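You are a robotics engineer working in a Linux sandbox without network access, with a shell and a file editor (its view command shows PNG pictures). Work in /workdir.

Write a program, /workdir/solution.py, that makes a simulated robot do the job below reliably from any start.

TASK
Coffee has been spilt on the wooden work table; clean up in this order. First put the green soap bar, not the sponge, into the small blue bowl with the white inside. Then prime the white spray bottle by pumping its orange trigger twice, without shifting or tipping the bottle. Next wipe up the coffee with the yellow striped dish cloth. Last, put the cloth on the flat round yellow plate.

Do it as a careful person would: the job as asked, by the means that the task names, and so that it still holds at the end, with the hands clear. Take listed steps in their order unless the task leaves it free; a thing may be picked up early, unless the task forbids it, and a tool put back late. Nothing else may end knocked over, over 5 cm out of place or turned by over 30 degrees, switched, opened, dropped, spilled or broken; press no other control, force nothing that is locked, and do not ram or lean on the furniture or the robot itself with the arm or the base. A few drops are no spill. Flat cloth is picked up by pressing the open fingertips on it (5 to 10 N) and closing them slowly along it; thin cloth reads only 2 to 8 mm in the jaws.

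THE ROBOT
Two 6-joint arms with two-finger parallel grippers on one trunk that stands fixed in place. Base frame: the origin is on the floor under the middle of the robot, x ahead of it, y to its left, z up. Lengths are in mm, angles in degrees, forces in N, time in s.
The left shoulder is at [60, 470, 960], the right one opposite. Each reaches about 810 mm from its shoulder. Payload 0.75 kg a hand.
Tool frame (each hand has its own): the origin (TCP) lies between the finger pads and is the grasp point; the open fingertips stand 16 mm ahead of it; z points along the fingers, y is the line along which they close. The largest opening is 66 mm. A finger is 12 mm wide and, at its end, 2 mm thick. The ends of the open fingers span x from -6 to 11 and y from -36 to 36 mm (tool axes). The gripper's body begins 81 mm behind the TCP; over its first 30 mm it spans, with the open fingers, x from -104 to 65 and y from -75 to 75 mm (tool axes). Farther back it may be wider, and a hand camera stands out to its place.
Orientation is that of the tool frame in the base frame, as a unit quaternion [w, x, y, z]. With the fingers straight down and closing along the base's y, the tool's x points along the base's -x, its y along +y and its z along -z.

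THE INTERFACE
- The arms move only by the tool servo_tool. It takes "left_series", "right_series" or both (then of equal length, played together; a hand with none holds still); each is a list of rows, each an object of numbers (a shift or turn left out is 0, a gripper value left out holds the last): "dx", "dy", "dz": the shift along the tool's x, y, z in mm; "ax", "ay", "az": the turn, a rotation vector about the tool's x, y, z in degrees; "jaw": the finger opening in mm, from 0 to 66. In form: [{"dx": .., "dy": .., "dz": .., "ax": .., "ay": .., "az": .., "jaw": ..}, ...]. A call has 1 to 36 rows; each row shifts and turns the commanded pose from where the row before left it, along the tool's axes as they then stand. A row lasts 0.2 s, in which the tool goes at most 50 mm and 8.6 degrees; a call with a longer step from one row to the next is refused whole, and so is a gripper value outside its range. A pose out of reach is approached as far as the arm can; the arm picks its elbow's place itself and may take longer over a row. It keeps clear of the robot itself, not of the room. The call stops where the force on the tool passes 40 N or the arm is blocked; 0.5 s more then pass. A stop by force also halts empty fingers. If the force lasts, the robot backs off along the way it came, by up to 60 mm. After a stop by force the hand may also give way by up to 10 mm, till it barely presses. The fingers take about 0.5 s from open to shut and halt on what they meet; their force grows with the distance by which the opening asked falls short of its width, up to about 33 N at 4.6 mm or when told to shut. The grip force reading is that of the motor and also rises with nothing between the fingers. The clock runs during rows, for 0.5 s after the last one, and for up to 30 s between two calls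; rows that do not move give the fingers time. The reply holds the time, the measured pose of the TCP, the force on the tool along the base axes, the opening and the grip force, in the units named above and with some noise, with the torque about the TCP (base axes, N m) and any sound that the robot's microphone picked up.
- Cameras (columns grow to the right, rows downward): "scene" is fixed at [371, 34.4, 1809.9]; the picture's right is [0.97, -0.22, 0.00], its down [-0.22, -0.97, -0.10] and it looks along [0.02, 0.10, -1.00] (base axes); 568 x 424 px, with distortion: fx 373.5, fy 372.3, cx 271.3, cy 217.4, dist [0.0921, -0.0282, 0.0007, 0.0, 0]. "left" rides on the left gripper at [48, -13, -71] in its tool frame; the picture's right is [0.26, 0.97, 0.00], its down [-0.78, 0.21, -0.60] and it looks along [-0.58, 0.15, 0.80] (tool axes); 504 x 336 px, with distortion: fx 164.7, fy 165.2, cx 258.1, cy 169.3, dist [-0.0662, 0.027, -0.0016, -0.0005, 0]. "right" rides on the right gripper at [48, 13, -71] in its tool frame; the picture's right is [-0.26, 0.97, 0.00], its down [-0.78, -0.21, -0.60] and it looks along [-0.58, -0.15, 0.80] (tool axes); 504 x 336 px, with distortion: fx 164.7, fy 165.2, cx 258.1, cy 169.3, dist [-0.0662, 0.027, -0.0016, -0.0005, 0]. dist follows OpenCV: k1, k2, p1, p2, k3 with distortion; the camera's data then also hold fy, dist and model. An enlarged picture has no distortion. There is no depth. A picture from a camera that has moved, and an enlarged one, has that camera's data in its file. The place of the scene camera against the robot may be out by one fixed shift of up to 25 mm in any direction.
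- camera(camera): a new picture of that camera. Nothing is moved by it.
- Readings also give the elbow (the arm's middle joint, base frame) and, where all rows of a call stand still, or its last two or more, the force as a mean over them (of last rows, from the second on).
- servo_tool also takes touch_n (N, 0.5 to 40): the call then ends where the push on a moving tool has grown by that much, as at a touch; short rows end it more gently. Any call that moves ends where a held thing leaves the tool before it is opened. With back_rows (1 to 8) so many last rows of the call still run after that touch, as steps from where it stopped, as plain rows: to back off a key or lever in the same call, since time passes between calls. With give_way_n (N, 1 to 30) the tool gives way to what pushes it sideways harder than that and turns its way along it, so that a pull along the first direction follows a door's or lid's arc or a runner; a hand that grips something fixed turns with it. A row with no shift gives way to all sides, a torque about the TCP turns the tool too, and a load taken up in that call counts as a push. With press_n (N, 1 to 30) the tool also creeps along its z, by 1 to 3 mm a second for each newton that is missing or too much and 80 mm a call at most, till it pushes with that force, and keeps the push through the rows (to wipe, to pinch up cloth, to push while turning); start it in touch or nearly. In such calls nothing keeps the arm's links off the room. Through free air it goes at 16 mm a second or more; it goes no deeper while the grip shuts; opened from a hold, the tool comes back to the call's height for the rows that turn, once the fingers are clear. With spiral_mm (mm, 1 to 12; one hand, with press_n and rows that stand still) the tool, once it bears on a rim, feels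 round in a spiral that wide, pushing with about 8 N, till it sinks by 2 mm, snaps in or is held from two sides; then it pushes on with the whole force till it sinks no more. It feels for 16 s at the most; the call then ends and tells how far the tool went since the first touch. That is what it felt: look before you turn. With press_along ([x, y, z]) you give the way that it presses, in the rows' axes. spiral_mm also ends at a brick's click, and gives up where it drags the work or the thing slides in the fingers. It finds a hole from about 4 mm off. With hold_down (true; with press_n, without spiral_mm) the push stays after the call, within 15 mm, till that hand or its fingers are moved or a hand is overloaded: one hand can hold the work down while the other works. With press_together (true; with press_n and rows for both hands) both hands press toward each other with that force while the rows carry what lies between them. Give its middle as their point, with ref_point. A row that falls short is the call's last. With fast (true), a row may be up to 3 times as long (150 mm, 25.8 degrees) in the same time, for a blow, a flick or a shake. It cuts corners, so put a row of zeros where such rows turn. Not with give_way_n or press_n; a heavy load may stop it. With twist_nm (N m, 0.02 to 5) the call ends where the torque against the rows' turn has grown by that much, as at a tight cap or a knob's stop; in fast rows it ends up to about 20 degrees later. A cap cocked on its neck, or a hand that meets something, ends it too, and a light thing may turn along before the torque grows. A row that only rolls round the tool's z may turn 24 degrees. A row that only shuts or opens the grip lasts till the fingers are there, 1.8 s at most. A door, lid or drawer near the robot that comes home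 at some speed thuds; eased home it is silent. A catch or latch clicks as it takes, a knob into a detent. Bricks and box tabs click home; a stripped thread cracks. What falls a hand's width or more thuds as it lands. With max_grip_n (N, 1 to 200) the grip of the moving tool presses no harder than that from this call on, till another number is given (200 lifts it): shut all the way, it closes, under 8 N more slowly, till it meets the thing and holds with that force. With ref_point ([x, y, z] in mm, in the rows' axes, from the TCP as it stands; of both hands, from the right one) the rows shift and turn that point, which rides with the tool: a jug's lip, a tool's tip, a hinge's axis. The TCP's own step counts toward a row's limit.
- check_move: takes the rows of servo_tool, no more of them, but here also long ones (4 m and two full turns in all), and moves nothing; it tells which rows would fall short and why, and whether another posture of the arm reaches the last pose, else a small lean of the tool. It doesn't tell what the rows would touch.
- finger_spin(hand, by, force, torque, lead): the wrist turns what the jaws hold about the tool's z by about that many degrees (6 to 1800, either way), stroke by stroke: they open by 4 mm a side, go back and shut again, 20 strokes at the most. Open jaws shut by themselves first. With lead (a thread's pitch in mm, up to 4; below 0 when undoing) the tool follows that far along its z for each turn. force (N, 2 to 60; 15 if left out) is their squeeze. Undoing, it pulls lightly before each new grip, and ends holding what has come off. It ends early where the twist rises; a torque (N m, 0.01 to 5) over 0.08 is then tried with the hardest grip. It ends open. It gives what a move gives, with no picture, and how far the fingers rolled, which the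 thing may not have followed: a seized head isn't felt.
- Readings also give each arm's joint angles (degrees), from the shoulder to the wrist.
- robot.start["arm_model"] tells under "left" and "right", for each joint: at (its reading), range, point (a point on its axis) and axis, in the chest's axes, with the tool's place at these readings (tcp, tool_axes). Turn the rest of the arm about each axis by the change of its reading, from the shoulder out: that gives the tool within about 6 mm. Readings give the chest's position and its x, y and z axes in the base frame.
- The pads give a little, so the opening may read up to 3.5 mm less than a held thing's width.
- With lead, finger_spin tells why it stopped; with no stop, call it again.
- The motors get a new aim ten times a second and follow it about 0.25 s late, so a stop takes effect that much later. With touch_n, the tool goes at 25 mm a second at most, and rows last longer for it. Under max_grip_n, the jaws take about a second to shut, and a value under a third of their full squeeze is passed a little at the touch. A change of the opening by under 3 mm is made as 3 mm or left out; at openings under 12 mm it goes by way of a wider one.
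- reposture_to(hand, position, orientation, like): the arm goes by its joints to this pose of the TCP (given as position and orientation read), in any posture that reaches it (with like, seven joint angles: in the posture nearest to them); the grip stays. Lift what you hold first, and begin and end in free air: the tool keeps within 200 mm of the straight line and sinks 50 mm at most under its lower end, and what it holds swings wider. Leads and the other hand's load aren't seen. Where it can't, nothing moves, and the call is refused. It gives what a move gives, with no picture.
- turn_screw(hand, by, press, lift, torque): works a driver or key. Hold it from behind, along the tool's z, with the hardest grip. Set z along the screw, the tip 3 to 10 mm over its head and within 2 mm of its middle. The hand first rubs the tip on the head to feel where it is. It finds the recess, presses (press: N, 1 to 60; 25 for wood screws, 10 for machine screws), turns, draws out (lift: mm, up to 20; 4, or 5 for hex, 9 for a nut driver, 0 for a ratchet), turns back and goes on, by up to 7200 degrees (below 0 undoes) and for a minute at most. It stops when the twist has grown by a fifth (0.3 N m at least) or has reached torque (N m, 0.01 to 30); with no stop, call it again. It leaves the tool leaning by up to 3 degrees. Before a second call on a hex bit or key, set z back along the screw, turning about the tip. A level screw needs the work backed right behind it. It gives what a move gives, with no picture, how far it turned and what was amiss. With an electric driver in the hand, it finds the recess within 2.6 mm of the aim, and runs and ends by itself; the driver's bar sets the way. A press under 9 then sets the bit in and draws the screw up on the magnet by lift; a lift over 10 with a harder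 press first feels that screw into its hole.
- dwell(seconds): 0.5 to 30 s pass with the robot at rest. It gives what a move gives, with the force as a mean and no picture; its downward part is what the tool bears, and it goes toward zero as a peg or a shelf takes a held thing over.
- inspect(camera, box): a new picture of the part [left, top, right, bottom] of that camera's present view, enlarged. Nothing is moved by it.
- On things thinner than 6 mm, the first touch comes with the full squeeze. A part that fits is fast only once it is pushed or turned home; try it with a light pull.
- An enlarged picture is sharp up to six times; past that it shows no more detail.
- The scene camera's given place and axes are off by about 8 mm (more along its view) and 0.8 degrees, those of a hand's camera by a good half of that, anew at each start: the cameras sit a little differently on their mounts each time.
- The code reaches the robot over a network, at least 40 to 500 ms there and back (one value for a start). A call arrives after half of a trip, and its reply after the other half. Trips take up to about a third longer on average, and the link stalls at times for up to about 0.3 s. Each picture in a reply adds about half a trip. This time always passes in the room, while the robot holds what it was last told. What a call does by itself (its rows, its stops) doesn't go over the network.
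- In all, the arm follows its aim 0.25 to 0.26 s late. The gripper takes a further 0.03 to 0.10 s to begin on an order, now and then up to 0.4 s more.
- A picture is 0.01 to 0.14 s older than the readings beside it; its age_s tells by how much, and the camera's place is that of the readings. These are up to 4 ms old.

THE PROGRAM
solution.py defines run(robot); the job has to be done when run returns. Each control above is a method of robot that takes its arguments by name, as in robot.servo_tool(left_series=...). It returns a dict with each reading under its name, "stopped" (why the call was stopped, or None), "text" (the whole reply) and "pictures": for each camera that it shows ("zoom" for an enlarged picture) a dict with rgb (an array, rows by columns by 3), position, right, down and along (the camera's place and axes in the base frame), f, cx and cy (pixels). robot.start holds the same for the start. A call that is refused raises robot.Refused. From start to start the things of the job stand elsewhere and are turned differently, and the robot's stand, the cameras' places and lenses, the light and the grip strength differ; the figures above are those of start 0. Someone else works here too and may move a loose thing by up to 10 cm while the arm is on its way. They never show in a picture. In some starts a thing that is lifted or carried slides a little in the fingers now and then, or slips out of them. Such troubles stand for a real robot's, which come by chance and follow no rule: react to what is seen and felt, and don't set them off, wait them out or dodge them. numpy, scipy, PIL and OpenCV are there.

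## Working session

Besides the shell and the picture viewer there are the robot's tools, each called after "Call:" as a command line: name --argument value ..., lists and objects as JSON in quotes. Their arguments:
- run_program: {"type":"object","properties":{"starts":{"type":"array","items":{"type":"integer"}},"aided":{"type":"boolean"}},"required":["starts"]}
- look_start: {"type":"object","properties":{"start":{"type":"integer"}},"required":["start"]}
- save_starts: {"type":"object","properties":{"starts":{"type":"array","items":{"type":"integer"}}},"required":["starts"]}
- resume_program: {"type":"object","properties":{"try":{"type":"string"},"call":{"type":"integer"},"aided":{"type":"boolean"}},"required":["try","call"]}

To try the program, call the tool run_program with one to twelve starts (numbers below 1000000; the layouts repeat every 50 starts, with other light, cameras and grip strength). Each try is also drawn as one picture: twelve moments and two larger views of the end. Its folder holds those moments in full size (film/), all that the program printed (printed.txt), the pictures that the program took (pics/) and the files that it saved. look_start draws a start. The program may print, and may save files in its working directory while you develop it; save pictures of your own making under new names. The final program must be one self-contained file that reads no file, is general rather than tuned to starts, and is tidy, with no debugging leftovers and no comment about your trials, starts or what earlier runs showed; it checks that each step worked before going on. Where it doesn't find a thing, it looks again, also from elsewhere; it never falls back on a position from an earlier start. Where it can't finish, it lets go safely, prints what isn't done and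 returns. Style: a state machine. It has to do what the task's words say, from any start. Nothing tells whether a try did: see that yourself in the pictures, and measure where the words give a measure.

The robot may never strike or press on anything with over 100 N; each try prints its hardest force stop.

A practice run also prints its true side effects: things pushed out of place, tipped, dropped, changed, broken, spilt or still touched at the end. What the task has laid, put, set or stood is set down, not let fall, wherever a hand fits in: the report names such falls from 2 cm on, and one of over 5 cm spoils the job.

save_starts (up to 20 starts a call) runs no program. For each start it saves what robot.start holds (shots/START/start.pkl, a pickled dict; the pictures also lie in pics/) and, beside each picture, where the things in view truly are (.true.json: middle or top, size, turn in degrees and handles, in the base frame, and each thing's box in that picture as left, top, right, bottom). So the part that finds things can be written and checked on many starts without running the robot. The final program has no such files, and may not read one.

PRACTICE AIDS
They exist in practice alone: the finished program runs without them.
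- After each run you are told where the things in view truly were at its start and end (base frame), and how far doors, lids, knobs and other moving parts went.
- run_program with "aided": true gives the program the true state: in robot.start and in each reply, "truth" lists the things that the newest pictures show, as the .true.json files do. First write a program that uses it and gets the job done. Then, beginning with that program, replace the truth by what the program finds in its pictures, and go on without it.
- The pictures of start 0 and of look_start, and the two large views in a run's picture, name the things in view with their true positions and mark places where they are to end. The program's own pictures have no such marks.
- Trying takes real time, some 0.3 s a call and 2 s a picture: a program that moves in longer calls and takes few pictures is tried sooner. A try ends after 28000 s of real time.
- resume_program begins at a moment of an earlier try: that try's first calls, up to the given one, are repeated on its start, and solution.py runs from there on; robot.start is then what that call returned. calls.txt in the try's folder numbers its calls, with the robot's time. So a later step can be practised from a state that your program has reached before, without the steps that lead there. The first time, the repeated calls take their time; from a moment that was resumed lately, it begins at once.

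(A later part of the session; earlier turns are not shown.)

View /workdir/dev/final_coffee.png

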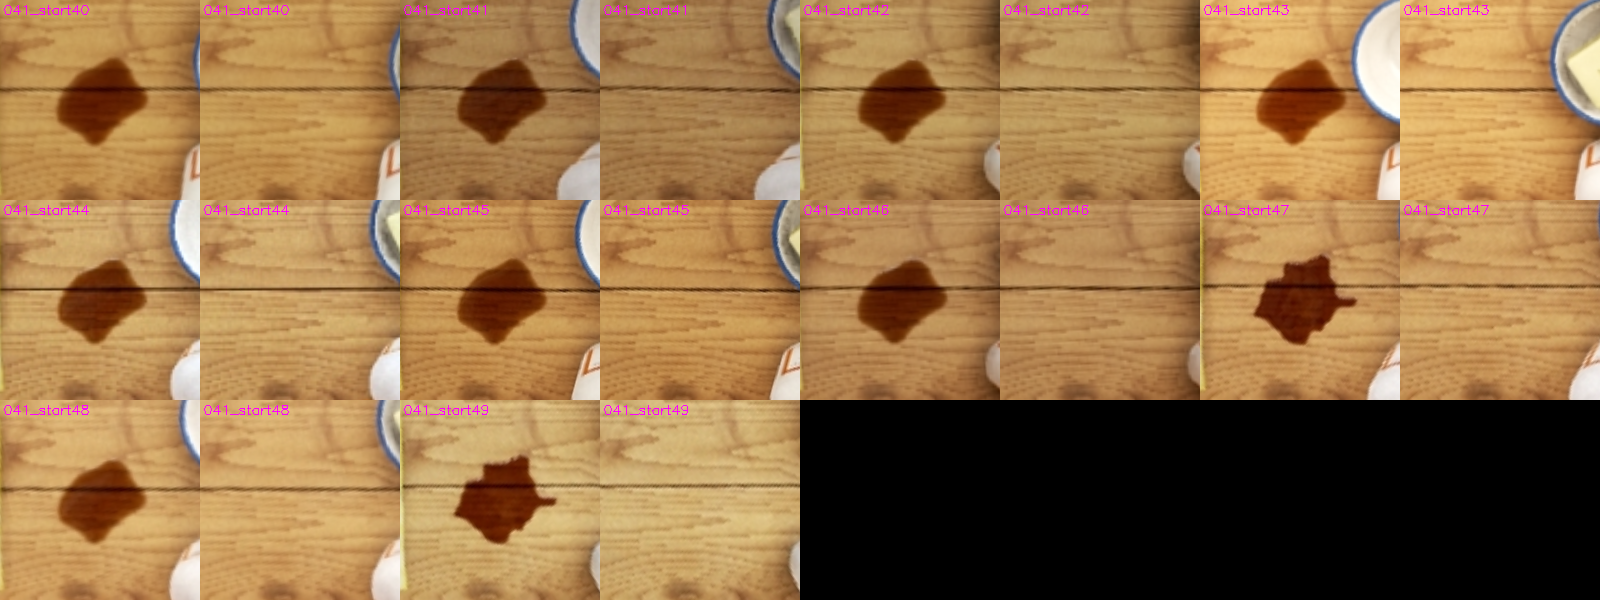

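View /workdir/dev/final_end.png

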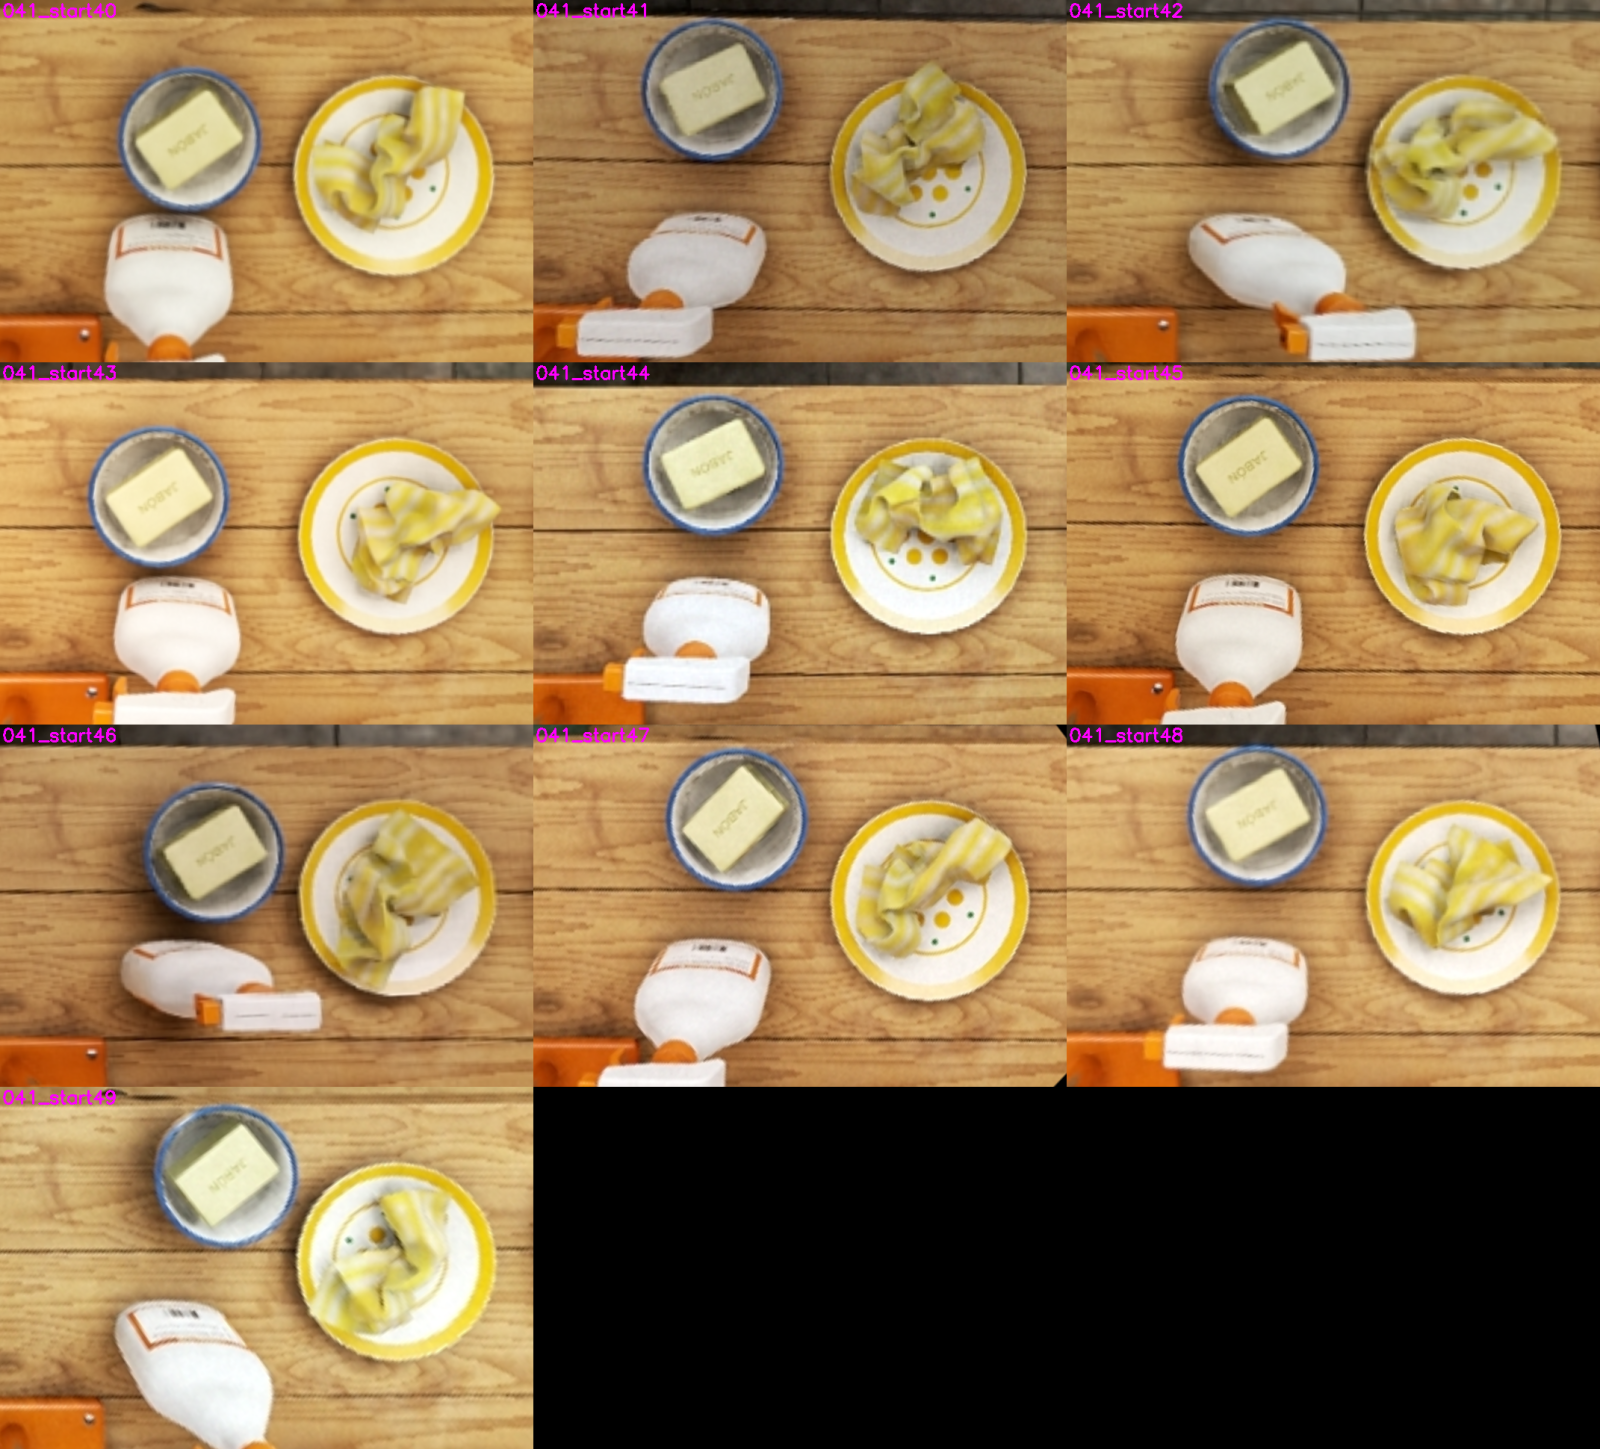

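```bash
cd /workdir && for d in runs/041*; do cmp -s solution.py $d/solution.py && echo -n "same " || echo -n "DIFFERENT "; done; echo; grep -nE "truth|pickle|open\(|imwrite|\.save\(" solution.py
```

```text
same same same same same same same same same same 
```

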